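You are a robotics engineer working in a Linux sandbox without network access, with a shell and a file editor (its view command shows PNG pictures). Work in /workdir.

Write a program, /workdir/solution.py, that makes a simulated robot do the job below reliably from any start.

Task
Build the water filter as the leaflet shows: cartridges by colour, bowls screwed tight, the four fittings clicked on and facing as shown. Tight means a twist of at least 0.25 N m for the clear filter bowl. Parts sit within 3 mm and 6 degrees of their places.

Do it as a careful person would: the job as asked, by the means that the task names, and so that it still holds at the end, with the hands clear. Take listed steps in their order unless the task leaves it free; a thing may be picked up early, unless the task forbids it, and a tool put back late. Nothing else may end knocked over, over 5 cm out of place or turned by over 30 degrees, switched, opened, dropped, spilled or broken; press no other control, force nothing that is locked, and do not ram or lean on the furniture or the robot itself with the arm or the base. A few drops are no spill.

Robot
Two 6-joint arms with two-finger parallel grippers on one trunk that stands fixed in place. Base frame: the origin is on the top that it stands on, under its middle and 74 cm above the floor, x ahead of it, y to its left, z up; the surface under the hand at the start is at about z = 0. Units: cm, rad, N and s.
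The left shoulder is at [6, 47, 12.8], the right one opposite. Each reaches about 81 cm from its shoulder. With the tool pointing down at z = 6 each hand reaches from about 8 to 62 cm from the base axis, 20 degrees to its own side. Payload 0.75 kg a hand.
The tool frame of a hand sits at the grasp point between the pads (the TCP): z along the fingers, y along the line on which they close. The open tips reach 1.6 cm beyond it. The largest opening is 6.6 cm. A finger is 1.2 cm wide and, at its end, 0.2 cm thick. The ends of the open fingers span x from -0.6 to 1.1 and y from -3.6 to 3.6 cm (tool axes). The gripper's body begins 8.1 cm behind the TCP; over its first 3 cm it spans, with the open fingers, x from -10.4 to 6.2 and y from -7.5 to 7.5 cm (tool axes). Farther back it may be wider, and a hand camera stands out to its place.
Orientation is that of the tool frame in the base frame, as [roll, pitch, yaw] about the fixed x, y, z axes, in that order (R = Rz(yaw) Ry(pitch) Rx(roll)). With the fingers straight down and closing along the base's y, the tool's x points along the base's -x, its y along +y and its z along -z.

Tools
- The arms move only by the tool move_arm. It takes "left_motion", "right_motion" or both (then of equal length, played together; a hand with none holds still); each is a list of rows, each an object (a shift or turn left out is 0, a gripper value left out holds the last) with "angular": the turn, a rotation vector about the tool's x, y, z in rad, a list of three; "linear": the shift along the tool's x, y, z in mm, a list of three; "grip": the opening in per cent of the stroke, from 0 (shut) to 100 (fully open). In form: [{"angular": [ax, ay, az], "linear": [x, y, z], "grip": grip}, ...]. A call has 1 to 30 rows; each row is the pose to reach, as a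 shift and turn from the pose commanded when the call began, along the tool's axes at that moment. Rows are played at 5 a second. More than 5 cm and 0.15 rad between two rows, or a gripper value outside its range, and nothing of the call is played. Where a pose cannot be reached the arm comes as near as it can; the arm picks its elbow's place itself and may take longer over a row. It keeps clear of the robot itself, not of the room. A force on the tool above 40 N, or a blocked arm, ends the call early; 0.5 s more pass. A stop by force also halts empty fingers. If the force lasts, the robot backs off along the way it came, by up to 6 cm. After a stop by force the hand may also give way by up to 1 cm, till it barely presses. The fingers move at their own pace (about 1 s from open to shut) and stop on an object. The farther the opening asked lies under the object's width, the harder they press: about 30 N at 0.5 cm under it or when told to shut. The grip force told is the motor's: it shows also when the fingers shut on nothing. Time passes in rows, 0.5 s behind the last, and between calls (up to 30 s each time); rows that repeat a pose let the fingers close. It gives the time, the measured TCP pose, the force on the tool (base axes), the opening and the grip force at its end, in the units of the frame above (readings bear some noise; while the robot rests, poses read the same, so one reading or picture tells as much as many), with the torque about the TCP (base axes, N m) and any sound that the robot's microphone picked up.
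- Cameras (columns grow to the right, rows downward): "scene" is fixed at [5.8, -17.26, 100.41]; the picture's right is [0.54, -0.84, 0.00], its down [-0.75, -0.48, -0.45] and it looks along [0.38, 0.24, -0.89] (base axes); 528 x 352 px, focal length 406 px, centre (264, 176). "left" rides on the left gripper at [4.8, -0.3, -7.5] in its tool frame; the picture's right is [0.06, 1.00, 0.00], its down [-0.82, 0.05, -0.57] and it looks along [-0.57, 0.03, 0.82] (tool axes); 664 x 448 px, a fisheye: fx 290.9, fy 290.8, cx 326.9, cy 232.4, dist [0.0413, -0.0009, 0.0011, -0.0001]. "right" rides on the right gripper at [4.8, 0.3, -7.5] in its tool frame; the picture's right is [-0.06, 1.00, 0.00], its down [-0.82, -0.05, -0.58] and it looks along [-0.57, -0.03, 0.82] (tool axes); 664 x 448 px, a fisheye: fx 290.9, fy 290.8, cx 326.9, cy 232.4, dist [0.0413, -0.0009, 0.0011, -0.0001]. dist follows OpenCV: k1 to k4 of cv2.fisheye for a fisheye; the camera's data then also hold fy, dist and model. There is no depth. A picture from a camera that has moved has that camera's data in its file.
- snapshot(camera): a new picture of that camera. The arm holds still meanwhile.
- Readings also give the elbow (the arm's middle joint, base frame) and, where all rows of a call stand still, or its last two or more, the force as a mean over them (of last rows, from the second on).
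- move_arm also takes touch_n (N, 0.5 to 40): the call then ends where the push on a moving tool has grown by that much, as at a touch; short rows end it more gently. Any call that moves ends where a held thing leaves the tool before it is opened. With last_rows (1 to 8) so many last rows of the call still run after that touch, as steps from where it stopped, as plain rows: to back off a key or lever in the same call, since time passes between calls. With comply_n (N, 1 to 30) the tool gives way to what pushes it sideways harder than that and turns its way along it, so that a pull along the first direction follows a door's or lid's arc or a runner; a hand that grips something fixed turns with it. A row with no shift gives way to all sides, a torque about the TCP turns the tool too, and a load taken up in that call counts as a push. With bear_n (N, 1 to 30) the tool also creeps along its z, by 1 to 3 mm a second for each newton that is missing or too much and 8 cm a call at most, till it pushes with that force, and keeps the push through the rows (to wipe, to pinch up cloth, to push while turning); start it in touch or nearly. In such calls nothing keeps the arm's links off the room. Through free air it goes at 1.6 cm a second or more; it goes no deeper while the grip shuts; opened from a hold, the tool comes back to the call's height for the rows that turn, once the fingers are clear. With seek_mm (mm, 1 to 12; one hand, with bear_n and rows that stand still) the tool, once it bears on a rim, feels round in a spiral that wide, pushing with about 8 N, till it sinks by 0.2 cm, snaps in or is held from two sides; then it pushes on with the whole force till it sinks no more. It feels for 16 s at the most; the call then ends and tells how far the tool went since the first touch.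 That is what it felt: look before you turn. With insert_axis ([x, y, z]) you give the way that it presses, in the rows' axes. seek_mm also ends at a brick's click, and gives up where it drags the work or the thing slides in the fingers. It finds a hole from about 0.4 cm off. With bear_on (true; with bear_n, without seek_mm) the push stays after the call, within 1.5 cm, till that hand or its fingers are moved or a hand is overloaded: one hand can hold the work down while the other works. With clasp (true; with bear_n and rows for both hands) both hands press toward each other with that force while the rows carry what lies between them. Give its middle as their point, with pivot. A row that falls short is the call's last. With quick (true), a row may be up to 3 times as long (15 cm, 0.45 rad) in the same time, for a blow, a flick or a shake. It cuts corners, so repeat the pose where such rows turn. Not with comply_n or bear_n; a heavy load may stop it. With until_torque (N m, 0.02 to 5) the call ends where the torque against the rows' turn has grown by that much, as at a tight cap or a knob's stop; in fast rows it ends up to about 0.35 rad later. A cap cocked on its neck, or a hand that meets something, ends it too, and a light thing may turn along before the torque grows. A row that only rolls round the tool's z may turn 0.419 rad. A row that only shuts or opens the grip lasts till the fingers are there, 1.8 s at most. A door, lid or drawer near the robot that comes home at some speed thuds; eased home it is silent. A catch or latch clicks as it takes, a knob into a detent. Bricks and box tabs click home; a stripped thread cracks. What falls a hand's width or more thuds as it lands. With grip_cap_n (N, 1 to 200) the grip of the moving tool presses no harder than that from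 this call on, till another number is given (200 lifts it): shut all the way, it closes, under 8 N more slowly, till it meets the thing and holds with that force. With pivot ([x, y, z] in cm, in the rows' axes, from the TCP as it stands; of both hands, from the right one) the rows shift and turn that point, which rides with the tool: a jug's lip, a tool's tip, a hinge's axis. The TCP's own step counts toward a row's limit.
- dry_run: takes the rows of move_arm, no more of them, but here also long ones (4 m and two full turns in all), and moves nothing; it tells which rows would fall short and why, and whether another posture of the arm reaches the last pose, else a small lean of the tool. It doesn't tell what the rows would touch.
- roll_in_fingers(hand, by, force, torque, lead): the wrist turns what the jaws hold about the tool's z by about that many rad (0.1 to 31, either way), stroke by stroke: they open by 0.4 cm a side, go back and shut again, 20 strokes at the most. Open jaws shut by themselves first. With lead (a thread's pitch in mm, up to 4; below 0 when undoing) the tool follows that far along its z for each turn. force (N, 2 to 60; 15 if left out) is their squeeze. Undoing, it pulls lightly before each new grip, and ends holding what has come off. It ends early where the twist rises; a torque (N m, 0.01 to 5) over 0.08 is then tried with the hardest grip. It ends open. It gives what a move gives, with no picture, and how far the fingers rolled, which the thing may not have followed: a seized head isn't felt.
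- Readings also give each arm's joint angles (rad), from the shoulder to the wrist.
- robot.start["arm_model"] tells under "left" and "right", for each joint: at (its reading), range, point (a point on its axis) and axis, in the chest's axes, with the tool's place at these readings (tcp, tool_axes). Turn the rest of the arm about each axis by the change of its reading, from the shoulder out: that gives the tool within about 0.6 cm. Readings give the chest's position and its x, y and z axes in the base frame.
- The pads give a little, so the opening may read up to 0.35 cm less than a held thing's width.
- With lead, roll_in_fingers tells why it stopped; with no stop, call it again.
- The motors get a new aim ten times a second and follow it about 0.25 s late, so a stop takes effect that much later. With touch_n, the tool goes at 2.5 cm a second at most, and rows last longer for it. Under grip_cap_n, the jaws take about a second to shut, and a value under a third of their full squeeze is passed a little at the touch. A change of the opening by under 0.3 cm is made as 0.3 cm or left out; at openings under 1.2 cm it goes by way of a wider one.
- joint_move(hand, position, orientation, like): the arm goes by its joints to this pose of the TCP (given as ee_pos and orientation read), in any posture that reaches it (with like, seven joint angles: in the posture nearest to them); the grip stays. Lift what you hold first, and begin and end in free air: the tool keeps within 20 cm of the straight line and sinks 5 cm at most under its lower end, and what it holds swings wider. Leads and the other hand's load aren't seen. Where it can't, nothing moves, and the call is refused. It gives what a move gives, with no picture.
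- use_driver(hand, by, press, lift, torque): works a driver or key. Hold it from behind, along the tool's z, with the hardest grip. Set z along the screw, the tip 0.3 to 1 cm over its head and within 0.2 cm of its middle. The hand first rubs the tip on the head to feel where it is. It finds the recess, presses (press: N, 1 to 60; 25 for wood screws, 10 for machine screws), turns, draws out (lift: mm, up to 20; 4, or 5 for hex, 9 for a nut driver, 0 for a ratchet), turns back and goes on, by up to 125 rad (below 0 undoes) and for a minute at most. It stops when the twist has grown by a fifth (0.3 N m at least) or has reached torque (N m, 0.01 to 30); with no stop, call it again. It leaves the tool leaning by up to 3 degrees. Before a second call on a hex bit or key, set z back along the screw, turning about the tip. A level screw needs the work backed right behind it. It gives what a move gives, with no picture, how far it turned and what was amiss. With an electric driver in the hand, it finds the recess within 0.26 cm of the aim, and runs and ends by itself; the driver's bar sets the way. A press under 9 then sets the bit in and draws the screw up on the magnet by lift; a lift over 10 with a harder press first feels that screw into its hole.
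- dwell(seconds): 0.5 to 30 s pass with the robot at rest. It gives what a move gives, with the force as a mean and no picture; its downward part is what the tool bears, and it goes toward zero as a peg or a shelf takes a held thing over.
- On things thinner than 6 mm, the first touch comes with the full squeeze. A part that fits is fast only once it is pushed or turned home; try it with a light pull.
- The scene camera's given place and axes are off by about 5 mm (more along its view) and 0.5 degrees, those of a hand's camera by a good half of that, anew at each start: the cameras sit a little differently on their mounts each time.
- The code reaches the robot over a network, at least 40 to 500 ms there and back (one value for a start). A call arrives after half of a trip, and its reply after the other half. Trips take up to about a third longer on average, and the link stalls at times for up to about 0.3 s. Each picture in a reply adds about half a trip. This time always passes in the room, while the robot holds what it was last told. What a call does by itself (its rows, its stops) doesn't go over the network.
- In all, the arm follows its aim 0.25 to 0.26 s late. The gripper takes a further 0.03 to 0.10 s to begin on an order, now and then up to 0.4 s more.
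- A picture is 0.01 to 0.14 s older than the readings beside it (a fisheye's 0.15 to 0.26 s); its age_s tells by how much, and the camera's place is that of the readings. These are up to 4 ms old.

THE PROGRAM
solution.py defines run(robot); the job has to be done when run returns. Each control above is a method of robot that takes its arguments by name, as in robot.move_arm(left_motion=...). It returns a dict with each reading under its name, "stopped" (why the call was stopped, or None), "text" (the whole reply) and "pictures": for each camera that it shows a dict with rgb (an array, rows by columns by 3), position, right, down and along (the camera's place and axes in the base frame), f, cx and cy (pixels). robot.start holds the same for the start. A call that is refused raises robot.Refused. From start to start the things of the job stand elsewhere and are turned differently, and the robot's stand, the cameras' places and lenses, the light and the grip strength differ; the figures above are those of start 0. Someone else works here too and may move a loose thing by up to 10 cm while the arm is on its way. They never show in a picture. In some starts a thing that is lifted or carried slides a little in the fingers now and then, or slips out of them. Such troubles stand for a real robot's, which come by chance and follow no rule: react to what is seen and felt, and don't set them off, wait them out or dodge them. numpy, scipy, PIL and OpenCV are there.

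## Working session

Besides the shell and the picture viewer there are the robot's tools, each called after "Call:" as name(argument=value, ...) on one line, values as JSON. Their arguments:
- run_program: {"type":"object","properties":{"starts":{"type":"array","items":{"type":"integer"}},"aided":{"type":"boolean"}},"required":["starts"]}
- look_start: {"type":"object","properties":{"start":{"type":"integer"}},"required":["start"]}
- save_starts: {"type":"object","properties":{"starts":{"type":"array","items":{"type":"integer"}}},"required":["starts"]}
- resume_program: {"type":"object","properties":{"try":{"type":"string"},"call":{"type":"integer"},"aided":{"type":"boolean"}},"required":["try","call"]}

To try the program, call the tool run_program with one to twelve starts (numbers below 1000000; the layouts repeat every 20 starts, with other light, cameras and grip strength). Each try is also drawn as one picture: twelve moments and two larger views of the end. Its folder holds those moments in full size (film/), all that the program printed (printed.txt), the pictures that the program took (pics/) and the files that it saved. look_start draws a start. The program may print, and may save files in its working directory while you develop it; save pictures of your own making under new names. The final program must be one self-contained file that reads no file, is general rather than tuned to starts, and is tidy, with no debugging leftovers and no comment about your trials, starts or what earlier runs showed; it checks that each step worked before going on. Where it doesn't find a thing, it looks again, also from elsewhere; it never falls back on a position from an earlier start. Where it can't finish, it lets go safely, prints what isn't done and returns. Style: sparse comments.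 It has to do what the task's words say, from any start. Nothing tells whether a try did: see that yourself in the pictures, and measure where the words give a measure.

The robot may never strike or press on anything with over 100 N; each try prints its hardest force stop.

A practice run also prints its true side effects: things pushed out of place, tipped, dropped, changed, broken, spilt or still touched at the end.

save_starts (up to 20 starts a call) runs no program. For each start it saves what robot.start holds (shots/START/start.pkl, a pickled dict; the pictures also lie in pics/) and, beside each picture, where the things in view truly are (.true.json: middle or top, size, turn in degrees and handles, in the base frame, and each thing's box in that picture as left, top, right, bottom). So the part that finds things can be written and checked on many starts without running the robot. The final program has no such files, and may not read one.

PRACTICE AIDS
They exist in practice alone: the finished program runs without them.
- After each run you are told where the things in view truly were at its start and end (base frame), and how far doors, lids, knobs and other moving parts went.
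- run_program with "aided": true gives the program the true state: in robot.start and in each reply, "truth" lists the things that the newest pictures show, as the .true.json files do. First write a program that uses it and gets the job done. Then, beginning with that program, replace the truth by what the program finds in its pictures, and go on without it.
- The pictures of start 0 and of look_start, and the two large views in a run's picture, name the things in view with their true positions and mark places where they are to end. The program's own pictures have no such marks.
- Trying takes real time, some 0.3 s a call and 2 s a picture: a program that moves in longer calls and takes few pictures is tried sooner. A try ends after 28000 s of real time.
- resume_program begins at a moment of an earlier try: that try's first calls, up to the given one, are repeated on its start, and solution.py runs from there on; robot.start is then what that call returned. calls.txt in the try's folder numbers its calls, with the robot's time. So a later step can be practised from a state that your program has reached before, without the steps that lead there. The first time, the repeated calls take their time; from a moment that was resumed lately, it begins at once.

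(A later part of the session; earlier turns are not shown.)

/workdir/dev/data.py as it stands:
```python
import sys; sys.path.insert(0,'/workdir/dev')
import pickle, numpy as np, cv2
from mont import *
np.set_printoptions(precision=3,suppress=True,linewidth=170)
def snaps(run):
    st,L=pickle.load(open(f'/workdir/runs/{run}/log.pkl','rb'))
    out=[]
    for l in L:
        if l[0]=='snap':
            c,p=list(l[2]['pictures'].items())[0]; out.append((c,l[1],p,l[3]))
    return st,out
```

Call:
run_program(starts=[32,33,34,35,36,37,38,39,40,41,42,43], aided=false)

```text
start 32: the program ran to its end; ended at 1489 s after 818 calls; force stops 0; side effects: none; picture: runs/041_start32/film.png
truly, at the start (base frame, cm): water filter base middle [35.9, -3.9, 3.3], turned -88.0 degrees; red seal ring middle [22.0, 29.3, 2.0], turned -88.0 degrees; yellow filter cartridge middle [38.7, 22.2, 4.9], turned -88.0 degrees; blue end plug middle [30.5, 29.5, 2.3], turned -88.0 degrees; red seal ring middle [22.2, 21.8, 2.0], turned -88.0 degrees; black filter cartridge middle [38.5, 29.7, 4.9], turned -88.0 degrees; blue end plug middle [30.7, 22.0, 2.3], turned -88.0 degrees; red seal ring middle [22.4, 14.3, 2.0], turned -88.0 degrees; green filter cartridge middle [38.9, 14.7, 4.9], turned -88.0 degrees; blue end plug middle [30.9, 14.5, 2.3], turned -88.0 degrees; clear filter bowl middle [39.4, -23.8, 5.8], turned -88.0 degrees; clear filter bowl middle [39.7, -33.8, 5.8], turned -88.0 degrees; clear filter bowl middle [30.7, -37.5, 5.8], turned -88.0 degrees; grey inlet elbow middle [22.6, 4.6, 2.6], turned -88.0 degrees; filter gauge middle [22.9, -5.2, 3.7], turned -88.0 degrees; red filter lever middle [23.2, -13.7, 2.5], turned -88.0 degrees
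truly, at the end (base frame, cm): water filter base middle [35.8, -3.8, 3.3], turned -89.0 degrees; red seal ring middle [38.0, 4.9, 3.8], turned -91.0 degrees; yellow filter cartridge middle [38.0, 4.8, 7.5], turned -97.0 degrees; blue end plug middle [38.0, 4.7, 11.6], turned -99.0 degrees; black filter cartridge middle [38.2, -3.7, 7.5], turned -135.0 degrees; blue end plug middle [38.2, -3.7, 11.6], turned -128.0 degrees; red seal ring middle [38.4, -12.3, 3.8], turned -143.0 degrees; green filter cartridge middle [38.5, -12.3, 7.5], turned -139.0 degrees; blue end plug middle [38.5, -12.3, 11.6], turned -139.0 degrees; clear filter bowl middle [38.0, 4.9, 8.8], turned 39.0 degrees; clear filter bowl middle [38.2, -3.7, 8.8], turned 125.0 degrees; clear filter bowl middle [38.4, -12.3, 8.8], turned 110.0 degrees; grey inlet elbow middle [31.1, 8.5, 5.2], turned -89.0 degrees; filter gauge middle [31.3, 0.4, 6.3], turned -89.0 degrees; red filter lever middle [30.3, -8.2, 5.1], turned -88.0 degrees; filter spout middle [29.3, -15.4, 9.2], turned -93.0 degrees

start 33: the program ran to its end; ended at 1808 s after 763 calls; force stops 0; side effects: none; picture: runs/041_start33/film.png
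truly, at the start (base frame, cm): water filter base middle [31.6, 1.0, 3.3], turned -90.0 degrees; red seal ring middle [18.5, 34.5, 2.0], turned -90.0 degrees; yellow filter cartridge middle [35.0, 27.0, 4.9], turned -90.0 degrees; blue end plug middle [27.0, 34.5, 2.3], turned -90.0 degrees; red seal ring middle [18.5, 27.0, 2.0], turned -90.0 degrees; black filter cartridge middle [35.0, 34.5, 4.9], turned -90.0 degrees; blue end plug middle [27.0, 27.0, 2.3], turned -90.0 degrees; red seal ring middle [18.6, 19.5, 2.0], turned -90.0 degrees; green filter cartridge middle [35.1, 19.5, 4.9], turned -90.0 degrees; blue end plug middle [27.1, 19.5, 2.3], turned -90.0 degrees; clear filter bowl middle [34.6, -19.0, 5.8], turned -90.0 degrees; clear filter bowl middle [34.6, -29.0, 5.8], turned -90.0 degrees; clear filter bowl middle [25.6, -32.5, 5.8], turned -90.0 degrees; grey inlet elbow middle [18.6, 9.8, 2.6], turned -90.0 degrees; filter gauge middle [18.6, 0.0, 3.7], turned -90.0 degrees; red filter lever middle [18.7, -8.5, 2.5], turned -90.0 degrees
truly, at the end (base frame, cm): water filter base middle [31.5, 0.9, 3.3], turned -90.0 degrees; red seal ring middle [33.9, 9.5, 3.8], turned 70.0 degrees; yellow filter cartridge middle [33.9, 9.6, 7.5], turned -92.0 degrees; blue end plug middle [33.9, 9.5, 11.6], turned -71.0 degrees; black filter cartridge middle [34.0, 0.9, 7.5], turned -111.0 degrees; blue end plug middle [34.0, 0.9, 11.6], turned -110.0 degrees; red seal ring middle [34.0, -7.6, 3.8], turned -122.0 degrees; green filter cartridge middle [33.9, -7.6, 7.5], turned -142.0 degrees; blue end plug middle [33.9, -7.6, 11.6], turned -139.0 degrees; clear filter bowl middle [33.9, 9.5, 8.8], turned 99.0 degrees; clear filter bowl middle [33.9,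 0.9, 8.8], turned 135.0 degrees; clear filter bowl middle [33.9, -7.7, 8.8], turned 114.0 degrees; grey inlet elbow middle [27.1, 13.3, 5.2], turned -90.0 degrees; filter gauge middle [27.1, 5.2, 6.3], turned -89.0 degrees; red filter lever middle [25.9, -3.4, 5.1], turned -89.0 degrees; filter spout middle [24.7, -10.5, 9.2], turned -95.0 degrees

start 34: the program ran to its end; ended at 781 s after 312 calls; force stops 0; side effects: none; picture: runs/041_start34/film.png
truly, at the start (base frame, cm): water filter base middle [39.2, -2.4, 3.3], turned -93.0 degrees; red seal ring middle [28.0, 31.7, 2.0], turned -93.0 degrees; yellow filter cartridge middle [44.1, 23.4, 4.9], turned -93.0 degrees; blue end plug middle [36.5, 31.3, 2.3], turned -93.0 degrees; red seal ring middle [27.6, 24.3, 2.0], turned -93.0 degrees; black filter cartridge middle [44.5, 30.9, 4.9], turned -93.0 degrees; blue end plug middle [36.1, 23.8, 2.3], turned -93.0 degrees; red seal ring middle [27.2, 16.8, 2.0], turned -93.0 degrees; green filter cartridge middle [43.7, 15.9, 4.9], turned -93.0 degrees; blue end plug middle [35.7, 16.3, 2.3], turned -93.0 degrees; clear filter bowl middle [41.1, -22.5, 5.8], turned -93.0 degrees; clear filter bowl middle [40.6, -32.5, 5.8], turned -93.0 degrees; clear filter bowl middle [31.4, -35.5, 5.8], turned -93.0 degrees; grey inlet elbow middle [26.7, 7.1, 2.6], turned -93.0 degrees; filter gauge middle [26.2, -2.7, 3.7], turned -93.0 degrees; red filter lever middle [25.8, -11.2, 2.5], turned -93.0 degrees
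truly, at the end (base frame, cm): water filter base middle [39.2, -2.4, 3.3], turned -93.0 degrees; red seal ring middle [42.1, 6.1, 3.8], turned -95.0 degrees; yellow filter cartridge middle [42.0, 6.1, 7.5], turned -101.0 degrees; blue end plug middle [36.5, 31.3, 2.3], turned -93.0 degrees; red seal ring middle [41.6, -2.5, 3.8], turned -126.0 degrees; black filter cartridge middle [41.6, -2.5, 7.5], turned -134.0 degrees; blue end plug middle [36.1, 23.8, 2.3], turned -93.0 degrees; red seal ring middle [41.2, -11.1, 3.8], turned -156.0 degrees; green filter cartridge middle [41.1, -11.1, 7.5], turned -143.0 degrees; blue end plug middle [30.0, 11.7, 2.2], turned 133.0 degrees; clear filter bowl middle [41.1, -22.5, 5.8], turned -93.0 degrees; clear filter bowl middle [40.6, -32.5, 5.8], turned -93.0 degrees; clear filter bowl middle [31.4, -35.5, 5.8], turned -93.0 degrees; grey inlet elbow middle [26.7, 7.1, 2.6], turned -93.0 degrees; filter gauge middle [26.2, -2.7, 3.7], turned -93.0 degrees; red filter lever middle [25.8, -11.2, 2.5], turned -93.0 degrees
Trying again: the end plug is not where it was.
Trying again: the end plug is not where it was.
Trying again: the fingers missed the end plug.
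Trying again: the end plug is not where it was.
Trying again: the end plug is not where it was.
Stopped: the end plug is not where it was.
Not done: the end plug on cartridge 3.
Not done: the end plug on cartridge 2.
Not done: the end plug on cartridge 1.
Not done: the bowl on socket 1.
Not done: the bowl on socket 2.
Not done: the bowl on socket 3.
Not done: the gauge on its pin.
Not done: the inlet elbow on its pin.
Not done: the lever on its pin.
Not done: the spout on its pin.

start 35: the program ran to its end; ended at 1621 s after 813 calls; force stops 0; side effects: none; picture: runs/041_start35/film.png
truly, at the start (base frame, cm): water filter base middle [35.2, -3.8, 3.3], turned -87.0 degrees; red seal ring middle [20.7, 29.1, 2.0], turned -87.0 degrees; yellow filter cartridge middle [37.5, 22.3, 4.9], turned -87.0 degrees; blue end plug middle [29.2, 29.4, 2.3], turned -87.0 degrees; red seal ring middle [21.0, 21.6, 2.0], turned -87.0 degrees; black filter cartridge middle [37.2, 29.8, 4.9], turned -87.0 degrees; blue end plug middle [29.5, 22.0, 2.3], turned -87.0 degrees; red seal ring middle [21.4, 14.1, 2.0], turned -87.0 degrees; green filter cartridge middle [37.8, 14.8, 4.9], turned -87.0 degrees; blue end plug middle [29.8, 14.5, 2.3], turned -87.0 degrees; clear filter bowl middle [39.1, -23.7, 5.8], turned -87.0 degrees; clear filter bowl middle [39.5, -33.7, 5.8], turned -87.0 degrees; clear filter bowl middle [30.7, -37.6, 5.8], turned -87.0 degrees; grey inlet elbow middle [21.8, 4.4, 2.6], turned -87.0 degrees; filter gauge middle [22.2, -5.4, 3.7], turned -87.0 degrees; red filter lever middle [22.7, -13.9, 2.5], turned -87.0 degrees
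truly, at the end (base frame, cm): water filter base middle [35.1, -3.8, 3.3], turned -88.0 degrees; red seal ring middle [37.2, 4.8, 3.8], turned -89.0 degrees; yellow filter cartridge middle [37.1, 5.0, 7.5], turned -95.0 degrees; blue end plug middle [36.9, 5.1, 11.8], turned -107.0 degrees; black filter cartridge middle [37.5, -3.7, 7.5], turned -129.0 degrees; blue end plug middle [37.5, -3.6, 11.6], turned -127.0 degrees; red seal ring middle [37.8, -12.3, 3.8], turned -139.0 degrees; green filter cartridge middle [37.9, -12.3, 7.5], turned -139.0 degrees; blue end plug middle [37.9, -12.2, 11.6], turned -138.0 degrees; clear filter bowl middle [37.1, 4.9, 8.8], turned 155.0 degrees; clear filter bowl middle [37.5, -3.7, 8.8], turned 112.0 degrees; clear filter bowl middle [37.9, -12.3, 8.8], turned 86.0 degrees; grey inlet elbow middle [30.2, 8.4, 5.2], turned -88.0 degrees; filter gauge middle [30.5, 0.3, 6.3], turned -90.0 degrees; red filter lever middle [29.7, -8.3, 5.1], turned -89.0 degrees; filter spout middle [28.8, -15.6, 9.2], turned -89.0 degrees

start 36: the program ran to its end; ended at 1384 s after 776 calls; force stops 0; side effects: none; picture: runs/041_start36/film.png
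truly, at the start (base frame, cm): water filter base middle [33.8, -3.0, 3.3], turned -90.0 degrees; red seal ring middle [20.6, 30.5, 2.0], turned -90.0 degrees; yellow filter cartridge middle [37.1, 23.1, 4.9], turned -90.0 degrees; blue end plug middle [29.1, 30.5, 2.3], turned -90.0 degrees; red seal ring middle [20.6, 23.0, 2.0], turned -90.0 degrees; black filter cartridge middle [37.1, 30.6, 4.9], turned -90.0 degrees; blue end plug middle [29.1, 23.0, 2.3], turned -90.0 degrees; red seal ring middle [20.7, 15.5, 2.0], turned -90.0 degrees; green filter cartridge middle [37.2, 15.6, 4.9], turned -90.0 degrees; blue end plug middle [29.2, 15.5, 2.3], turned -90.0 degrees; clear filter bowl middle [36.8, -23.0, 5.8], turned -90.0 degrees; clear filter bowl middle [36.9, -33.0, 5.8], turned -90.0 degrees; clear filter bowl middle [27.9, -36.5, 5.8], turned -90.0 degrees; grey inlet elbow middle [20.7, 5.8, 2.6], turned -90.0 degrees; filter gauge middle [20.8, -4.0, 3.7], turned -90.0 degrees; red filter lever middle [20.9, -12.5, 2.5], turned -90.0 degrees
truly, at the end (base frame, cm): water filter base middle [33.7, -3.1, 3.3], turned -90.0 degrees; red seal ring middle [36.1, 5.5, 3.8], turned -95.0 degrees; yellow filter cartridge middle [36.1, 5.6, 7.5], turned -86.0 degrees; blue end plug middle [36.0, 5.6, 11.6], turned -101.0 degrees; black filter cartridge middle [36.1, -3.1, 7.5], turned -132.0 degrees; blue end plug middle [36.1, -3.2, 11.7], turned -122.0 degrees; red seal ring middle [36.1, -11.7, 3.8], turned -133.0 degrees; green filter cartridge middle [36.1, -11.6, 7.5], turned -151.0 degrees; blue end plug middle [36.1, -11.6, 11.6], turned -150.0 degrees; clear filter bowl middle [36.1, 5.5, 8.8], turned 141.0 degrees; clear filter bowl middle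 [36.1, -3.1, 8.8], turned 108.0 degrees; clear filter bowl middle [36.2, -11.7, 8.8], turned 119.0 degrees; grey inlet elbow middle [29.3, 9.3, 5.2], turned -91.0 degrees; filter gauge middle [29.3, 1.2, 6.3], turned -90.0 degrees; red filter lever middle [28.1, -7.4, 5.1], turned -89.0 degrees; filter spout middle [26.9, -14.6, 9.2], turned -92.0 degrees

start 37: the program ran to its end; ended at 1386 s after 773 calls; force stops 0; side effects: none; picture: runs/041_start37/film.png
truly, at the start (base frame, cm): water filter base middle [34.5, -5.0, 3.3], turned -88.0 degrees; red seal ring middle [20.4, 28.1, 2.0], turned -88.0 degrees; yellow filter cartridge middle [37.2, 21.1, 4.9], turned -88.0 degrees; blue end plug middle [28.9, 28.3, 2.3], turned -88.0 degrees; red seal ring middle [20.7, 20.6, 2.0], turned -88.0 degrees; black filter cartridge middle [36.9, 28.6, 4.9], turned -88.0 degrees; blue end plug middle [29.2, 20.8, 2.3], turned -88.0 degrees; red seal ring middle [20.9, 13.1, 2.0], turned -88.0 degrees; green filter cartridge middle [37.4, 13.6, 4.9], turned -88.0 degrees; blue end plug middle [29.4, 13.3, 2.3], turned -88.0 degrees; clear filter bowl middle [38.1, -24.9, 5.8], turned -88.0 degrees; clear filter bowl middle [38.4, -34.9, 5.8], turned -88.0 degrees; clear filter bowl middle [29.5, -38.7, 5.8], turned -88.0 degrees; grey inlet elbow middle [21.2, 3.4, 2.6], turned -88.0 degrees; filter gauge middle [21.5, -6.4, 3.7], turned -88.0 degrees; red filter lever middle [21.9, -14.9, 2.5], turned -88.0 degrees
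truly, at the end (base frame, cm): water filter base middle [34.4, -5.0, 3.3], turned -88.0 degrees; red seal ring middle [36.5, 3.6, 3.8], turned -88.0 degrees; yellow filter cartridge middle [36.5, 3.7, 7.5], turned -107.0 degrees; blue end plug middle [36.5, 3.7, 11.6], turned -108.0 degrees; black filter cartridge middle [36.8, -4.8, 7.5], turned -129.0 degrees; blue end plug middle [36.7, -4.7, 11.7], turned -138.0 degrees; red seal ring middle [37.2, -13.6, 3.8], turned -155.0 degrees; green filter cartridge middle [37.1, -13.5, 7.5], turned -148.0 degrees; blue end plug middle [37.1, -13.4, 11.6], turned -137.0 degrees; clear filter bowl middle [36.5, 3.7, 8.8], turned 141.0 degrees; clear filter bowl middle [36.8, -4.9, 8.8], turned 109.0 degrees; clear filter bowl middle [37.1, -13.5, 8.8], turned 100.0 degrees; grey inlet elbow middle [29.6, 7.2, 5.2], turned -88.0 degrees; filter gauge middle [29.9, -0.9, 6.3], turned -88.0 degrees; red filter lever middle [29.0, -9.5, 5.1], turned -88.0 degrees; filter spout middle [28.0, -16.9, 9.2], turned -87.0 degrees

start 38: the program ran to its end; ended at 1478 s after 776 calls; force stops 0; side effects: none; picture: runs/041_start38/film.png
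truly, at the start (base frame, cm): water filter base middle [34.7, -2.8, 3.3], turned -88.0 degrees; red seal ring middle [20.6, 30.3, 2.0], turned -88.0 degrees; yellow filter cartridge middle [37.3, 23.3, 4.9], turned -88.0 degrees; blue end plug middle [29.1, 30.6, 2.3], turned -88.0 degrees; red seal ring middle [20.8, 22.8, 2.0], turned -88.0 degrees; black filter cartridge middle [37.1, 30.8, 4.9], turned -88.0 degrees; blue end plug middle [29.3, 23.1, 2.3], turned -88.0 degrees; red seal ring middle [21.1, 15.3, 2.0], turned -88.0 degrees; green filter cartridge middle [37.5, 15.8, 4.9], turned -88.0 degrees; blue end plug middle [29.6, 15.6, 2.3], turned -88.0 degrees; clear filter bowl middle [38.3, -22.7, 5.8], turned -88.0 degrees; clear filter bowl middle [38.7, -32.7, 5.8], turned -88.0 degrees; clear filter bowl middle [29.8, -36.5, 5.8], turned -88.0 degrees; grey inlet elbow middle [21.4, 5.6, 2.6], turned -88.0 degrees; filter gauge middle [21.7, -4.2, 3.7], turned -88.0 degrees; red filter lever middle [22.1, -12.7, 2.5], turned -88.0 degrees
truly, at the end (base frame, cm): water filter base middle [34.6, -2.8, 3.3], turned -88.0 degrees; red seal ring middle [36.7, 5.8, 3.8], turned -91.0 degrees; yellow filter cartridge middle [36.7, 6.0, 7.5], turned -96.0 degrees; blue end plug middle [36.6, 6.0, 11.6], turned -99.0 degrees; black filter cartridge middle [37.0, -2.7, 7.5], turned -130.0 degrees; blue end plug middle [36.9, -2.8, 11.6], turned -126.0 degrees; red seal ring middle [37.3, -11.3, 3.8], turned -132.0 degrees; green filter cartridge middle [37.3, -11.2, 7.5], turned -148.0 degrees; blue end plug middle [37.3, -11.2, 11.6], turned -138.0 degrees; clear filter bowl middle [36.7, 5.9, 8.8], turned 70.0 degrees; clear filter bowl middle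 [37.0, -2.7, 8.8], turned 113.0 degrees; clear filter bowl middle [37.3, -11.3, 8.8], turned 110.0 degrees; grey inlet elbow middle [29.8, 9.5, 5.2], turned -88.0 degrees; filter gauge middle [30.1, 1.4, 6.3], turned -88.0 degrees; red filter lever middle [29.2, -7.3, 5.1], turned -88.0 degrees; filter spout middle [28.2, -14.5, 9.2], turned -91.0 degrees

start 39: the program ran to its end; ended at 1897 s after 884 calls; force stops 0; side effects: none; picture: runs/041_start39/film.png
truly, at the start (base frame, cm): water filter base middle [41.3, -2.3, 3.3], turned -91.0 degrees; red seal ring middle [29.0, 31.5, 2.0], turned -91.0 degrees; yellow filter cartridge middle [45.4, 23.6, 4.9], turned -91.0 degrees; blue end plug middle [37.5, 31.3, 2.3], turned -91.0 degrees; red seal ring middle [28.9, 24.0, 2.0], turned -91.0 degrees; black filter cartridge middle [45.5, 31.1, 4.9], turned -91.0 degrees; blue end plug middle [37.4, 23.8, 2.3], turned -91.0 degrees; red seal ring middle [28.7, 16.5, 2.0], turned -91.0 degrees; green filter cartridge middle [45.2, 16.1, 4.9], turned -91.0 degrees; blue end plug middle [37.2, 16.3, 2.3], turned -91.0 degrees; clear filter bowl middle [43.9, -22.3, 5.8], turned -91.0 degrees; clear filter bowl middle [43.7, -32.3, 5.8], turned -91.0 degrees; clear filter bowl middle [34.7, -35.7, 5.8], turned -91.0 degrees; grey inlet elbow middle [28.5, 6.8, 2.6], turned -91.0 degrees; filter gauge middle [28.3, -3.0, 3.7], turned -91.0 degrees; red filter lever middle [28.3, -11.5, 2.5], turned -91.0 degrees
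truly, at the end (base frame, cm): water filter base middle [41.4, -2.3, 3.3], turned -91.0 degrees; red seal ring middle [43.9, 6.2, 3.8], turned -92.0 degrees; yellow filter cartridge middle [43.9, 6.3, 7.5], turned -99.0 degrees; blue end plug middle [43.9, 6.3, 11.6], turned -111.0 degrees; black filter cartridge middle [43.7, -2.3, 7.5], turned -129.0 degrees; blue end plug middle [43.7, -2.2, 11.6], turned -130.0 degrees; red seal ring middle [43.6, -10.8, 3.8], turned -156.0 degrees; green filter cartridge middle [43.6, -10.9, 7.5], turned -138.0 degrees; blue end plug middle [43.6, -10.8, 11.6], turned 118.0 degrees; clear filter bowl middle [43.9, 6.3, 8.8], turned 57.0 degrees; clear filter bowl middle [43.8, -2.3, 8.8], turned 123.0 degrees; clear filter bowl middle [43.6, -10.9, 8.8], turned 67.0 degrees; grey inlet elbow middle [37.2, 10.2, 5.2], turned -91.0 degrees; filter gauge middle [37.0, 2.1, 6.3], turned -91.0 degrees; red filter lever middle [35.7, -6.5, 5.1], turned -91.0 degrees; filter spout middle [34.3, -13.7, 9.2], turned -93.0 degrees
Trying again: the fingers missed the end plug.
Trying again: the end plug is not where it was.
Trying again: the end plug is not where it was.

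start 40: the program ran to its end; ended at 944 s after 448 calls; force stops 0; side effects: none; picture: runs/041_start40/film.png
truly, at the start (base frame, cm): water filter base middle [40.4, -2.5, 3.3], turned -89.0 degrees; red seal ring middle [26.7, 30.7, 2.0], turned -89.0 degrees; yellow filter cartridge middle [43.3, 23.6, 4.9], turned -89.0 degrees; blue end plug middle [35.2, 30.9, 2.3], turned -89.0 degrees; red seal ring middle [26.8, 23.2, 2.0], turned -89.0 degrees; black filter cartridge middle [43.2, 31.1, 4.9], turned -89.0 degrees; blue end plug middle [35.3, 23.4, 2.3], turned -89.0 degrees; red seal ring middle [27.0, 15.7, 2.0], turned -89.0 degrees; green filter cartridge middle [43.5, 16.1, 4.9], turned -89.0 degrees; blue end plug middle [35.5, 15.9, 2.3], turned -89.0 degrees; clear filter bowl middle [43.8, -22.4, 5.8], turned -89.0 degrees; clear filter bowl middle [44.1, -32.4, 5.8], turned -89.0 degrees; clear filter bowl middle [35.1, -36.1, 5.8], turned -89.0 degrees; grey inlet elbow middle [27.2, 6.0, 2.6], turned -89.0 degrees; filter gauge middle [27.4, -3.8, 3.7], turned -89.0 degrees; red filter lever middle [27.7, -12.3, 2.5], turned -89.0 degrees
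truly, at the end (base frame, cm): water filter base middle [40.4, -2.5, 3.3], turned -89.0 degrees; red seal ring middle [42.6, 6.2, 3.8], turned -88.0 degrees; yellow filter cartridge middle [42.6, 6.2, 7.5], turned -159.0 degrees; blue end plug middle [35.2, 30.9, 2.3], turned -89.0 degrees; red seal ring middle [42.8, -2.5, 3.8], turned -121.0 degrees; black filter cartridge middle [42.8, -2.4, 7.5], turned -75.0 degrees; blue end plug middle [35.4, 23.4, 2.3], turned -84.0 degrees; red seal ring middle [43.0, -11.1, 3.8], turned -153.0 degrees; green filter cartridge middle [43.0, -11.0, 7.5], turned -151.0 degrees; blue end plug middle [43.0, -10.9, 11.6], turned -76.0 degrees; clear filter bowl middle [43.8, -22.4, 5.8], turned -89.0 degrees; clear filter bowl middle [44.1, -32.4, 5.8], turned -89.0 degrees; clear filter bowl middle [35.1, -36.1, 5.8], turned -89.0 degrees; grey inlet elbow middle [27.2, 6.0, 2.6], turned -89.0 degrees; filter gauge middle [27.4, -3.8, 3.7], turned -89.0 degrees; red filter lever middle [27.7, -12.3, 2.5], turned -89.0 degrees
Trying again: the end plug is not where it was.
Trying again: the end plug is not where it was.
Trying again: the end plug is not where it was.
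Trying again: the end plug is not seen in the hand.
Trying again: the end plug is not seen in the hand.
Trying again: the end plug is not seen in the hand.
Trying again: the end plug is not seen in the hand.
Stopped: the end plug is not seen in the hand.
Not done: the end plug on cartridge 2.
Not done: the end plug on cartridge 1.
Not done: the bowl on socket 1.
Not done: the bowl on socket 2.
Not done: the bowl on socket 3.
Not done: the gauge on its pin.
Not done: the inlet elbow on its pin.
Not done: the lever on its pin.
Not done: the spout on its pin.

start 41: the program ran to its end; ended at 1551 s after 819 calls; force stops 0; side effects: none; picture: runs/041_start41/film.png
truly, at the start (base frame, cm): water filter base middle [34.7, -2.5, 3.3], turned -93.0 degrees; red seal ring middle [23.5, 31.6, 2.0], turned -93.0 degrees; yellow filter cartridge middle [39.6, 23.3, 4.9], turned -93.0 degrees; blue end plug middle [32.0, 31.2, 2.3], turned -93.0 degrees; red seal ring middle [23.1, 24.2, 2.0], turned -93.0 degrees; black filter cartridge middle [40.0, 30.8, 4.9], turned -93.0 degrees; blue end plug middle [31.6, 23.7, 2.3], turned -93.0 degrees; red seal ring middle [22.7, 16.7, 2.0], turned -93.0 degrees; green filter cartridge middle [39.2, 15.8, 4.9], turned -93.0 degrees; blue end plug middle [31.2, 16.2, 2.3], turned -93.0 degrees; clear filter bowl middle [36.7, -22.6, 5.8], turned -93.0 degrees; clear filter bowl middle [36.2, -32.6, 5.8], turned -93.0 degrees; clear filter bowl middle [27.0, -35.6, 5.8], turned -93.0 degrees; grey inlet elbow middle [22.2, 7.0, 2.6], turned -93.0 degrees; filter gauge middle [21.7, -2.8, 3.7], turned -93.0 degrees; red filter lever middle [21.4, -11.3, 2.5], turned -93.0 degrees
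truly, at the end (base frame, cm): water filter base middle [34.8, -2.5, 3.3], turned -93.0 degrees; red seal ring middle [37.7, 6.0, 3.8], turned -94.0 degrees; yellow filter cartridge middle [37.7, 6.0, 7.5], turned -92.0 degrees; blue end plug middle [37.6, 6.0, 11.6], turned -103.0 degrees; black filter cartridge middle [37.2, -2.6, 7.5], turned -133.0 degrees; blue end plug middle [37.1, -2.6, 11.6], turned -123.0 degrees; red seal ring middle [36.7, -11.2, 3.8], turned -150.0 degrees; green filter cartridge middle [36.6, -11.2, 7.5], turned -142.0 degrees; blue end plug middle [36.6, -11.1, 11.6], turned -144.0 degrees; clear filter bowl middle [37.6, 6.0, 8.8], turned 72.0 degrees; clear filter bowl middle [37.2, -2.6, 8.8], turned 111.0 degrees; clear filter bowl middle [36.7, -11.2, 8.8], turned 121.0 degrees; grey inlet elbow middle [31.1, 10.1, 5.2], turned -94.0 degrees; filter gauge middle [30.6, 2.1, 6.3], turned -94.0 degrees; red filter lever middle [28.9, -6.5, 5.1], turned -93.0 degrees; filter spout middle [27.3, -13.7, 9.2], turned -92.0 degrees

start 42: the program ran to its end; ended at 1571 s after 852 calls; force stops 0; side effects: none; picture: runs/041_start42/film.png
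truly, at the start (base frame, cm): water filter base middle [39.8, -0.6, 3.3], turned -88.0 degrees; red seal ring middle [25.8, 32.6, 2.0], turned -88.0 degrees; yellow filter cartridge middle [42.5, 25.5, 4.9], turned -88.0 degrees; blue end plug middle [34.3, 32.8, 2.3], turned -88.0 degrees; red seal ring middle [26.0, 25.1, 2.0], turned -88.0 degrees; black filter cartridge middle [42.3, 33.0, 4.9], turned -88.0 degrees; blue end plug middle [34.5, 25.3, 2.3], turned -88.0 degrees; red seal ring middle [26.3, 17.6, 2.0], turned -88.0 degrees; green filter cartridge middle [42.7, 18.0, 4.9], turned -88.0 degrees; blue end plug middle [34.7, 17.8, 2.3], turned -88.0 degrees; clear filter bowl middle [43.3, -20.5, 5.8], turned -88.0 degrees; clear filter bowl middle [43.6, -30.5, 5.8], turned -88.0 degrees; clear filter bowl middle [34.7, -34.2, 5.8], turned -88.0 degrees; grey inlet elbow middle [26.5, 7.9, 2.6], turned -88.0 degrees; filter gauge middle [26.8, -1.9, 3.7], turned -88.0 degrees; red filter lever middle [27.1, -10.4, 2.5], turned -88.0 degrees
truly, at the end (base frame, cm): water filter base middle [39.6, -0.6, 3.3], turned -89.0 degrees; red seal ring middle [41.9, 8.1, 3.8], turned -90.0 degrees; yellow filter cartridge middle [41.9, 8.1, 7.5], turned -101.0 degrees; blue end plug middle [41.9, 8.0, 11.6], turned -99.0 degrees; black filter cartridge middle [42.0, -0.6, 7.5], turned -121.0 degrees; blue end plug middle [42.0, -0.5, 11.6], turned -129.0 degrees; red seal ring middle [42.1, -9.2, 3.8], turned -134.0 degrees; green filter cartridge middle [42.2, -9.1, 7.5], turned -141.0 degrees; blue end plug middle [42.1, -9.1, 11.6], turned -140.0 degrees; clear filter bowl middle [41.9, 8.0, 8.8], turned 60.0 degrees; clear filter bowl middle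 [42.0, -0.6, 8.8], turned 91.0 degrees; clear filter bowl middle [42.2, -9.2, 8.8], turned 90.0 degrees; grey inlet elbow middle [35.0, 11.7, 5.2], turned -89.0 degrees; filter gauge middle [35.1, 3.6, 6.3], turned -89.0 degrees; red filter lever middle [34.1, -5.0, 5.1], turned -89.0 degrees; filter spout middle [33.0, -12.3, 9.2], turned -90.0 degrees
Trying again: the bowl is not where it was.

start 43: the program ran to its end; ended at 1489 s after 858 calls; force stops 0; side effects: none; picture: runs/041_start43/film.png
truly, at the start (base frame, cm): water filter base middle [34.3, -3.6, 3.3], turned -90.0 degrees; red seal ring middle [21.4, 30.0, 2.0], turned -90.0 degrees; yellow filter cartridge middle [37.8, 22.4, 4.9], turned -90.0 degrees; blue end plug middle [29.9, 29.9, 2.3], turned -90.0 degrees; red seal ring middle [21.3, 22.5, 2.0], turned -90.0 degrees; black filter cartridge middle [37.9, 29.9, 4.9], turned -90.0 degrees; blue end plug middle [29.8, 22.4, 2.3], turned -90.0 degrees; red seal ring middle [21.3, 15.0, 2.0], turned -90.0 degrees; green filter cartridge middle [37.8, 14.9, 4.9], turned -90.0 degrees; blue end plug middle [29.8, 14.9, 2.3], turned -90.0 degrees; clear filter bowl middle [37.3, -23.6, 5.8], turned -90.0 degrees; clear filter bowl middle [37.3, -33.6, 5.8], turned -90.0 degrees; clear filter bowl middle [28.3, -37.1, 5.8], turned -90.0 degrees; grey inlet elbow middle [21.3, 5.3, 2.6], turned -90.0 degrees; filter gauge middle [21.3, -4.5, 3.7], turned -90.0 degrees; red filter lever middle [21.4, -13.0, 2.5], turned -90.0 degrees
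truly, at the end (base frame, cm): water filter base middle [34.4, -3.6, 3.3], turned -90.0 degrees; red seal ring middle [36.8, 4.9, 3.8], turned -92.0 degrees; yellow filter cartridge middle [36.8, 5.0, 7.5], turned -99.0 degrees; blue end plug middle [36.8, 5.0, 11.7], turned -100.0 degrees; black filter cartridge middle [36.7, -3.6, 7.5], turned -131.0 degrees; blue end plug middle [36.8, -3.7, 11.6], turned -131.0 degrees; red seal ring middle [36.7, -12.2, 3.8], turned -142.0 degrees; green filter cartridge middle [36.7, -12.2, 7.5], turned -142.0 degrees; blue end plug middle [36.6, -12.1, 11.6], turned -140.0 degrees; clear filter bowl middle [36.8, 5.0, 8.8], turned 141.0 degrees; clear filter bowl middle [36.8, -3.6, 8.8], turned 125.0 degrees; clear filter bowl middle [36.7, -12.2, 8.8], turned 110.0 degrees; grey inlet elbow middle [30.1, 8.8, 5.2], turned -90.0 degrees; filter gauge middle [30.0, 0.7, 6.3], turned -92.0 degrees; red filter lever middle [28.7, -7.9, 5.1], turned -88.0 degrees; filter spout middle [27.4, -15.1, 9.2], turned -91.0 degrees
```

```bash
cd /workdir; cat dev/pm.py; for n in 34 39 40; do ls runs/041_start$n/pics | grep -c png; done; grep -n snapshot runs/041_start34/calls.txt | tail -32 | cut -c1-80 | tr '\n' ';'; ls runs/041_start34/pics | grep png | tail -32 | tr '\n' ' '
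```

```text
import sys, glob, cv2, numpy as np
run=sys.argv[1]; ns=[a for a in sys.argv[2:] if a.isdigit()]
s=float(next((a[2:] for a in sys.argv if a.startswith('s=')),0.6)); c=int(next((a[2:] for a in sys.argv if a.startswith('c=')),4))
ims=[]
for n in ns:
    f=glob.glob(f'runs/{run}/pics/{int(n):03d}_*.png')[0]; im=cv2.resize(cv2.imread(f),(int(664*s),int(448*s)),interpolation=cv2.INTER_AREA)
    cv2.putText(im,n,(4,16),0,0.6,(0,255,255),2); ims.append(im)
while len(ims)%c: ims.append(ims[0]*0)
cv2.imwrite('v/a.png',np.vstack([np.hstack(ims[i:i+c]) for i in range(0,len(ims),c)]))
93
226
136
207:207 374.0 s snapshot;210:210 376.1 s snapshot;214:214 380.2 s snapshot;216:216 383.9 s snapshot;218:218 387.7 s snapshot;220:220 391.5 s snapshot;222:222 393.4 s snapshot;226:226 403.5 s snapshot;228:228 405.7 s snapshot;232:232 414.4 s snapshot;234:234 424.1 s snapshot;237:237 466.4 s snapshot;241:241 471.0 s snapshot;248:248 478.3 s snapshot;252:252 491.6 s snapshot;256:256 495.4 s snapshot;261:261 502.4 s snapshot;266:266 541.0 s snapshot;270:270 549.5 s snapshot;272:272 559.7 s snapshot;275:275 598.1 s snapshot;277:277 600.2 s snapshot;285:285 612.6 s snapshot;287:287 622.6 s snapshot;289:289 657.2 s snapshot;293:293 665.8 s snapshot;295:295 675.6 s snapshot;298:298 713.2 s snapshot;303:303 727.4 s snapshot;305:305 736.8 s snapshot;307:307 768.6 s snapshot;309:309 771.1 s snapshot;239_left.png 242_left.png 246_left.png 248_left.png 250_left.png 253_left.png 255_left.png 259_left.png 261_left.png 266_left.png 268_left.png 272_left.png 276_left.png 283_left.png 288_left.png 292_left.png 297_left.png 303_left.png 307_left.png 309_left.png 313_left.png 315_left.png 323_left.png 325_left.png 328_left.png 332_left.png 334_left.png 338_left.png 343_left.png 345_left.png 348_left.png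 350_left.png 
```

```bash
cd /workdir && python3 dev/pm.py 041_start34 255 259 261 266 268 272 276 283 288 292 297 303 307 309 313 315 s=0.6 c=4
```

```text
(no output)
```

View /workdir/v/a.png

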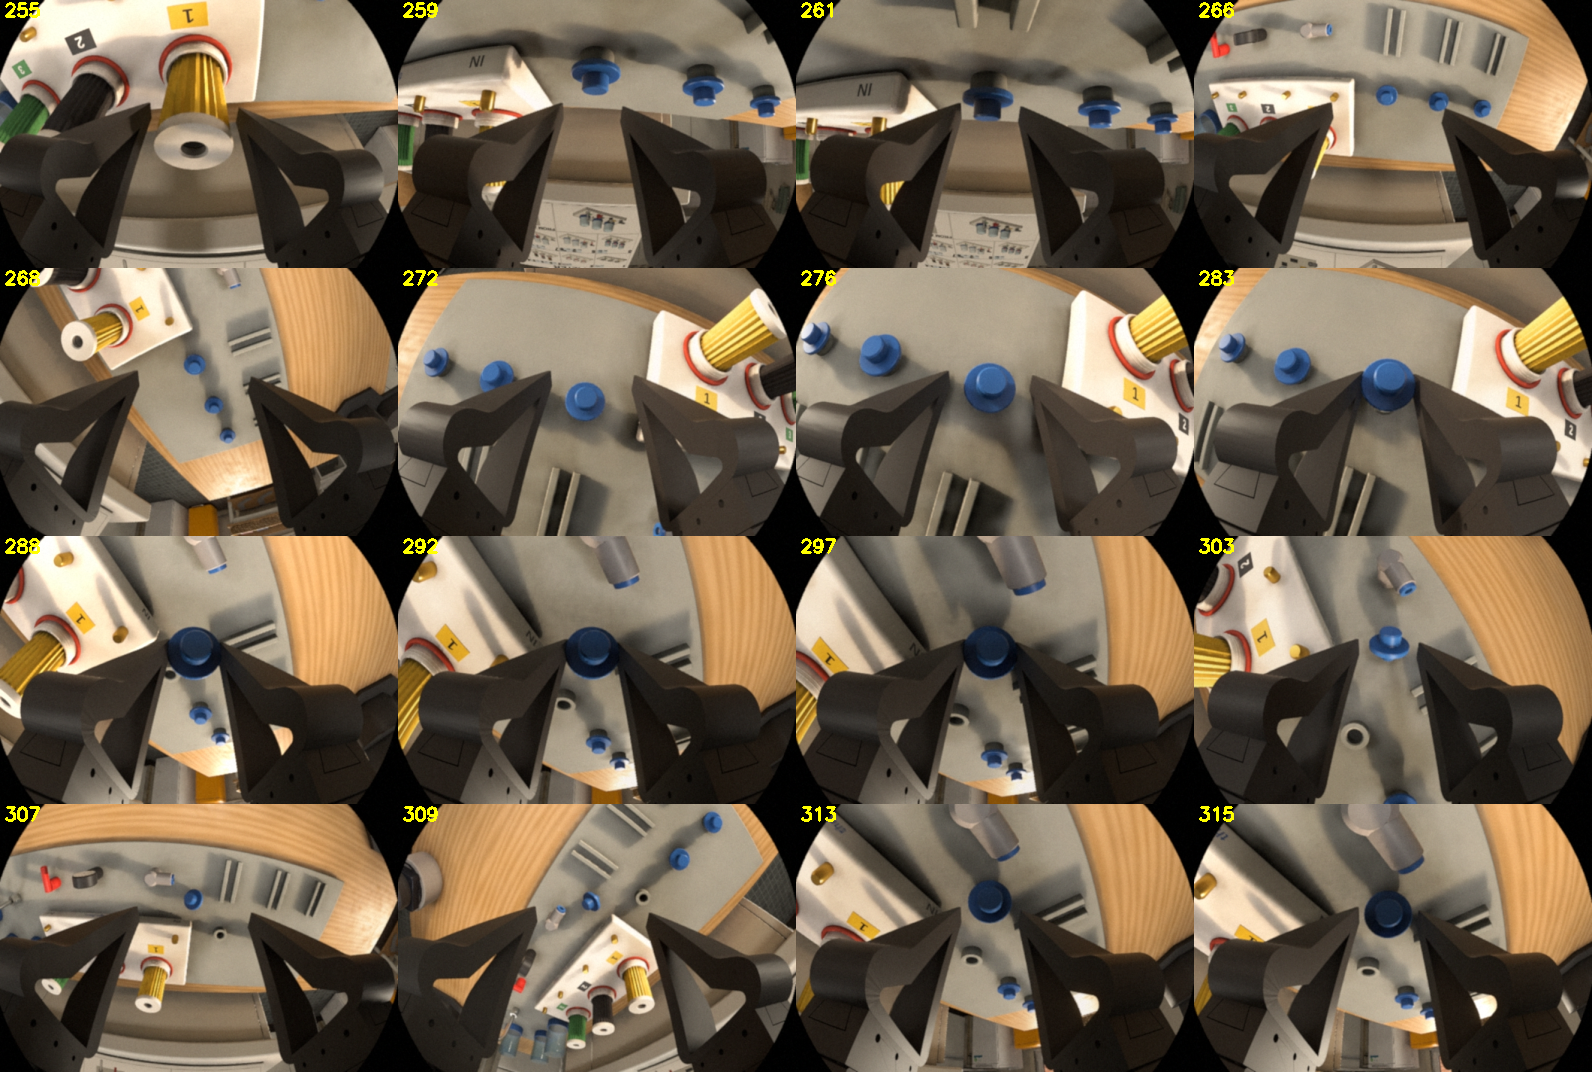

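```bash
cd /workdir && cat dev/pic.py; cat dev/vis.py | head -40; python3 - <<'E'
import cv2,numpy as np,glob
ims=[]
for run,ns in (('041_start34',(259,261,313,315)),):
    for n in ns:
        im=cv2.imread(glob.glob(f'runs/{run}/pics/{n:03d}_*.png')[0]); c=im[80:240,245:405]
        L=np.log(c.astype(float)+12); sh=np.clip((L[...,0]-L[...,2])*200+50,0,255).astype(np.uint8)
        ims.append(np.vstack([cv2.resize(np.clip(c*2.0,0,255).astype(np.uint8),(400,400),interpolation=0),cv2.resize(cv2.applyColorMap(sh,cv2.COLORMAP_JET),(400,400),interpolation=0)]))
        print(n,[im[y,325][::-1].tolist() for y in range(110,215,10)])
cv2.imwrite('v/a.png',np.hstack(ims))
E
```

```text
"""views from the pictures of a clean run"""
import sys,json,glob; sys.path.insert(0,'/workdir/dev')
from show import *
def picview(run,n):
    f=glob.glob(f'/workdir/runs/{run}/pics/{n:03d}_*.png')[0]; j=json.load(open(f[:-4]+'.json')); j['rgb']=cv2.imread(f)[...,::-1]; return View(j)
def basefit(v,guess,others=lambda T:[],spread=(1.5,1.5,1.5,.08,.08,.08),pieces=None):
    best=None
    for seed in range(8):
        r=np.random.default_rng(seed); g=twist(r.normal(size=6)*spread*0.5*(seed>0))@guess
        f=Fit(v,pieces or BASE.pieces,lambda x,g=g:twist(x*spread,g[:3,3])@g,6,others)
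        if best is None or f.count>best.count: best=f
    return best
import sys; sys.path.insert(0,'/workdir/dev')
from data import *
import glob,json,time
for _f in sorted(glob.glob('/workdir/src/*.py')): exec(compile(open(_f).read(),_f,'exec'))
def draw(view,items,scale=2,crop=None,flip=True):
    im=cv2.resize(view.rgb.astype(np.uint8),None,fx=scale,fy=scale,interpolation=cv2.INTER_CUBIC)
    for e in items:
        for i,u in enumerate(e.uv):
            cv2.circle(im,tuple(np.round(((u+.5)*scale-.5)*8).astype(int)),6,(0,255,255),-1,cv2.LINE_AA,3)
            if hasattr(e,'found') and e.sure[i]>0.3: cv2.circle(im,tuple(np.round(((e.found[i]+.5)*scale-.5)*8).astype(int)),5,(255,0,255),-1,cv2.LINE_AA,3)
    if flip: im=im[::-1,::-1]
    if crop: im=im[int(crop[1]*scale):int(crop[3]*scale),int(crop[0]*scale):int(crop[2]*scale)]
    return np.ascontiguousarray(im)
def toolT(r,n): return frame(r[n+'_ee_pos'],Rotation.from_euler('xyz',r[n+'_orientation']).as_matrix())
def sil(p,eye):
    front=p.planes[:,:3]@eye+p.planes[:,3]>0
    rim=front[p.faces[:,0]]!=front[p.faces[:,1]]
    n=unit(np.cross(p.a[rim]-eye,p.b[rim]-eye)); return n*np.sign(n@(eye-p.centre))[:,None]
def sdist(P,T,rays,index):
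    eye=inv(T)[:3,3]; loc=rays@T[:3,:3]; r=np.zeros(len(rays))
    for i in set(index):
        m=index==i
        if isinstance(P[i],Tube):
            a,b=P[i].path[:-1]-eye,P[i].path[1:]-eye; L=loc[m][:,None]
            pa=a-(L*a).sum(2,keepdims=True)*L; pb=b-(L*b).sum(2,keepdims=True)*L; d=pb-pa
            t=np.clip(-(pa*d).sum(2)/((d*d).sum(2)+1e-12),0,1)[...,None]; dist=np.linalg.norm(pa+t*d,axis=2)
            r[m]=291*((dist-P[i].radius)/np.linalg.norm(a,axis=1)).min(1)
        else: r[m]=291*(loc[m]@sil(P[i],eye).T).max(1)
    return r
def bundle(model,D,free,views,Ts,oths,reaches=(14,10,8,6,4,3,2,2),prior=None,fixpose=False):
    D=dict(D); Ts=list(Ts); nf=len(free); D0=dict(D)
    for reach in reaches:
        P=model(D); Pd=[model({**D,k:D[k]+1e-3}) for k in free]
        Js=[];rs=[];ws=[];E=[]
        for j,(v,T,o) in enumerate(zip(views,Ts,oths)):
            e=Edges(v,P,T,o); e.search(reach); E.append(e)
            if not len(e.P): continue
            rays=v.ray(e.found); r=sdist(P,T,rays,e.index); e.r=r
            J=np.zeros((len(r),nf+6*len(views)))
            for k in range(nf): J[:,k]=(sdist(Pd[k],T,rays,e.index)-r)/1e-3
259 [[41, 72, 108], [15, 23, 40], [26, 34, 50], [30, 40, 61], [63, 89, 129], [165, 155, 146], [173, 160, 137], [145, 128, 106], [113, 94, 78], [122, 102, 81], [128, 108, 85]]
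261 [[60, 54, 47], [13, 10, 8], [29, 27, 21], [23, 23, 17], [27, 34, 42], [16, 29, 48], [21, 23, 32], [20, 25, 34], [23, 31, 45], [72, 86, 114], [111, 93, 74]]
313 [[71, 66, 60], [59, 57, 52], [25, 39, 59], [24, 40, 59], [22, 36, 55], [24, 36, 53], [27, 40, 57], [58, 88, 126], [12, 20, 39], [137, 128, 119], [150, 138, 119]]
315 [[76, 73, 65], [66, 64, 57], [54, 52, 48], [40, 38, 33], [20, 28, 43], [25, 37, 54], [26, 37, 54], [22, 34, 47], [21, 33, 50], [20, 33, 53], [11, 20, 35]]
```

View /workdir/v/a.png

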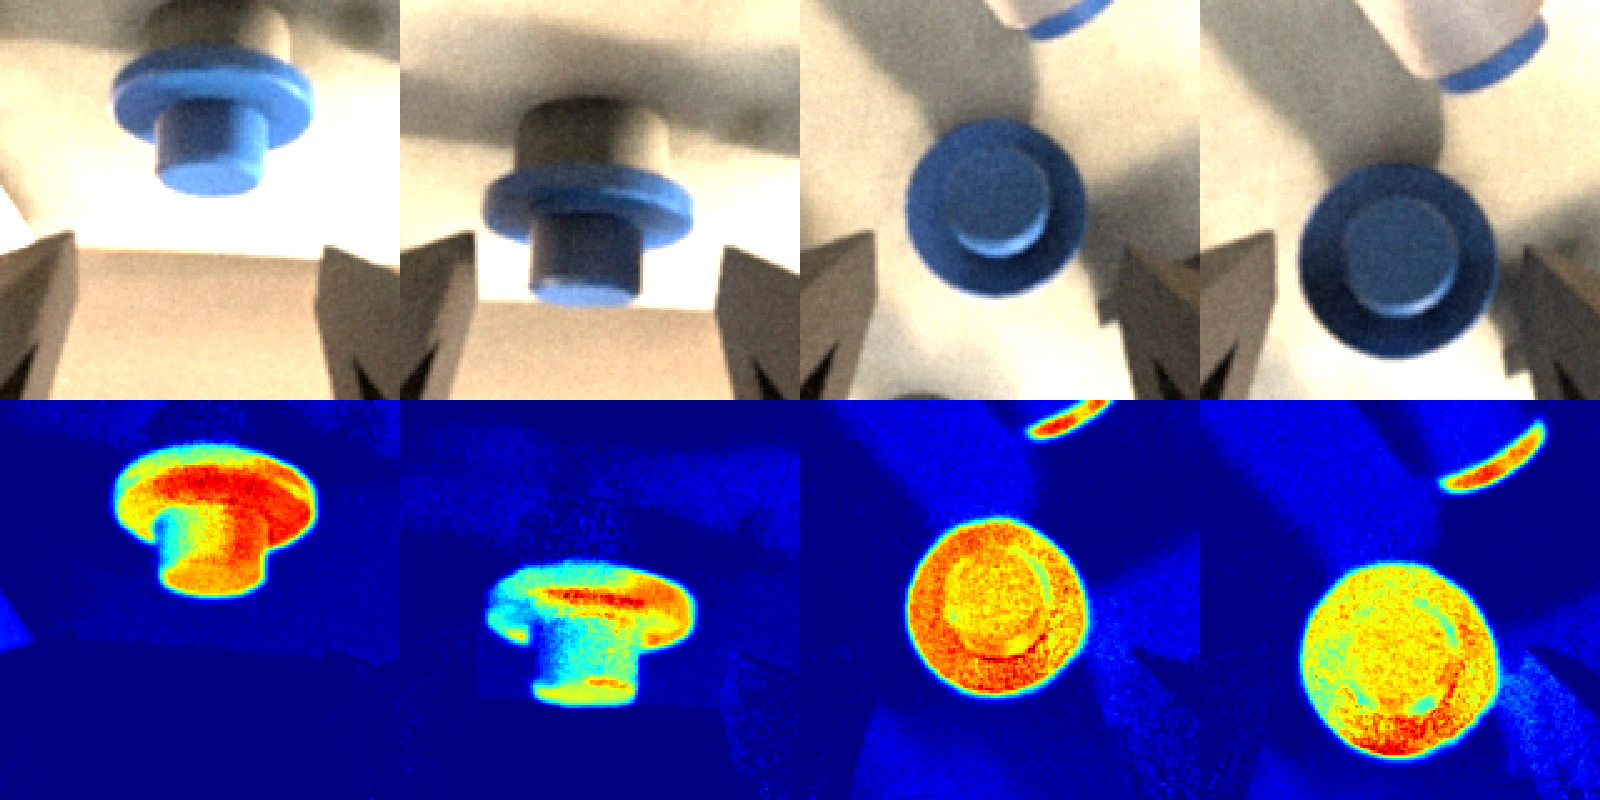

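```bash
cd /workdir && ls runs/041_start40/pics | grep png | tail -78 | sed 's/_left.png//' | tr '\n' ' '; echo; ls runs/041_start39/pics | grep png | sed -n 56,100p | sed 's/_left.png//' | tr '\n' ' '; python3 dev/pm.py 041_start40 $(ls runs/041_start40/pics | grep png | tail -76 | head -48 | awk 'NR%2==0' | sed 's/_.*//') s=0.4 c=6
```

```text
208 210 219 222 225 228 230 232 234 236 241 243 247 250 253 258 260 265_right.png 272 274 278 282 289 292 298 305 307 309 311 313 318 321 326 329 330 333 335 342 348 350 353 357 362 365 366 369 373 379 385 387 389 393 400 403 404 407 411 414 421 423 425 429 434 437 438 442 447 452 458 460 463 467 473 476 477 480 484 489 
216 218 221 223 225 229 232 238 241 244 249 251 253 255 257 262 266 275 277 281 285 289 291 296 300 308 313 317 320 326 330 332 335 339 346 349 351 356 364_right.png 368_right.png 374_right.png 377_right.png 382_right.png 387_right.png 389_right.png 
```

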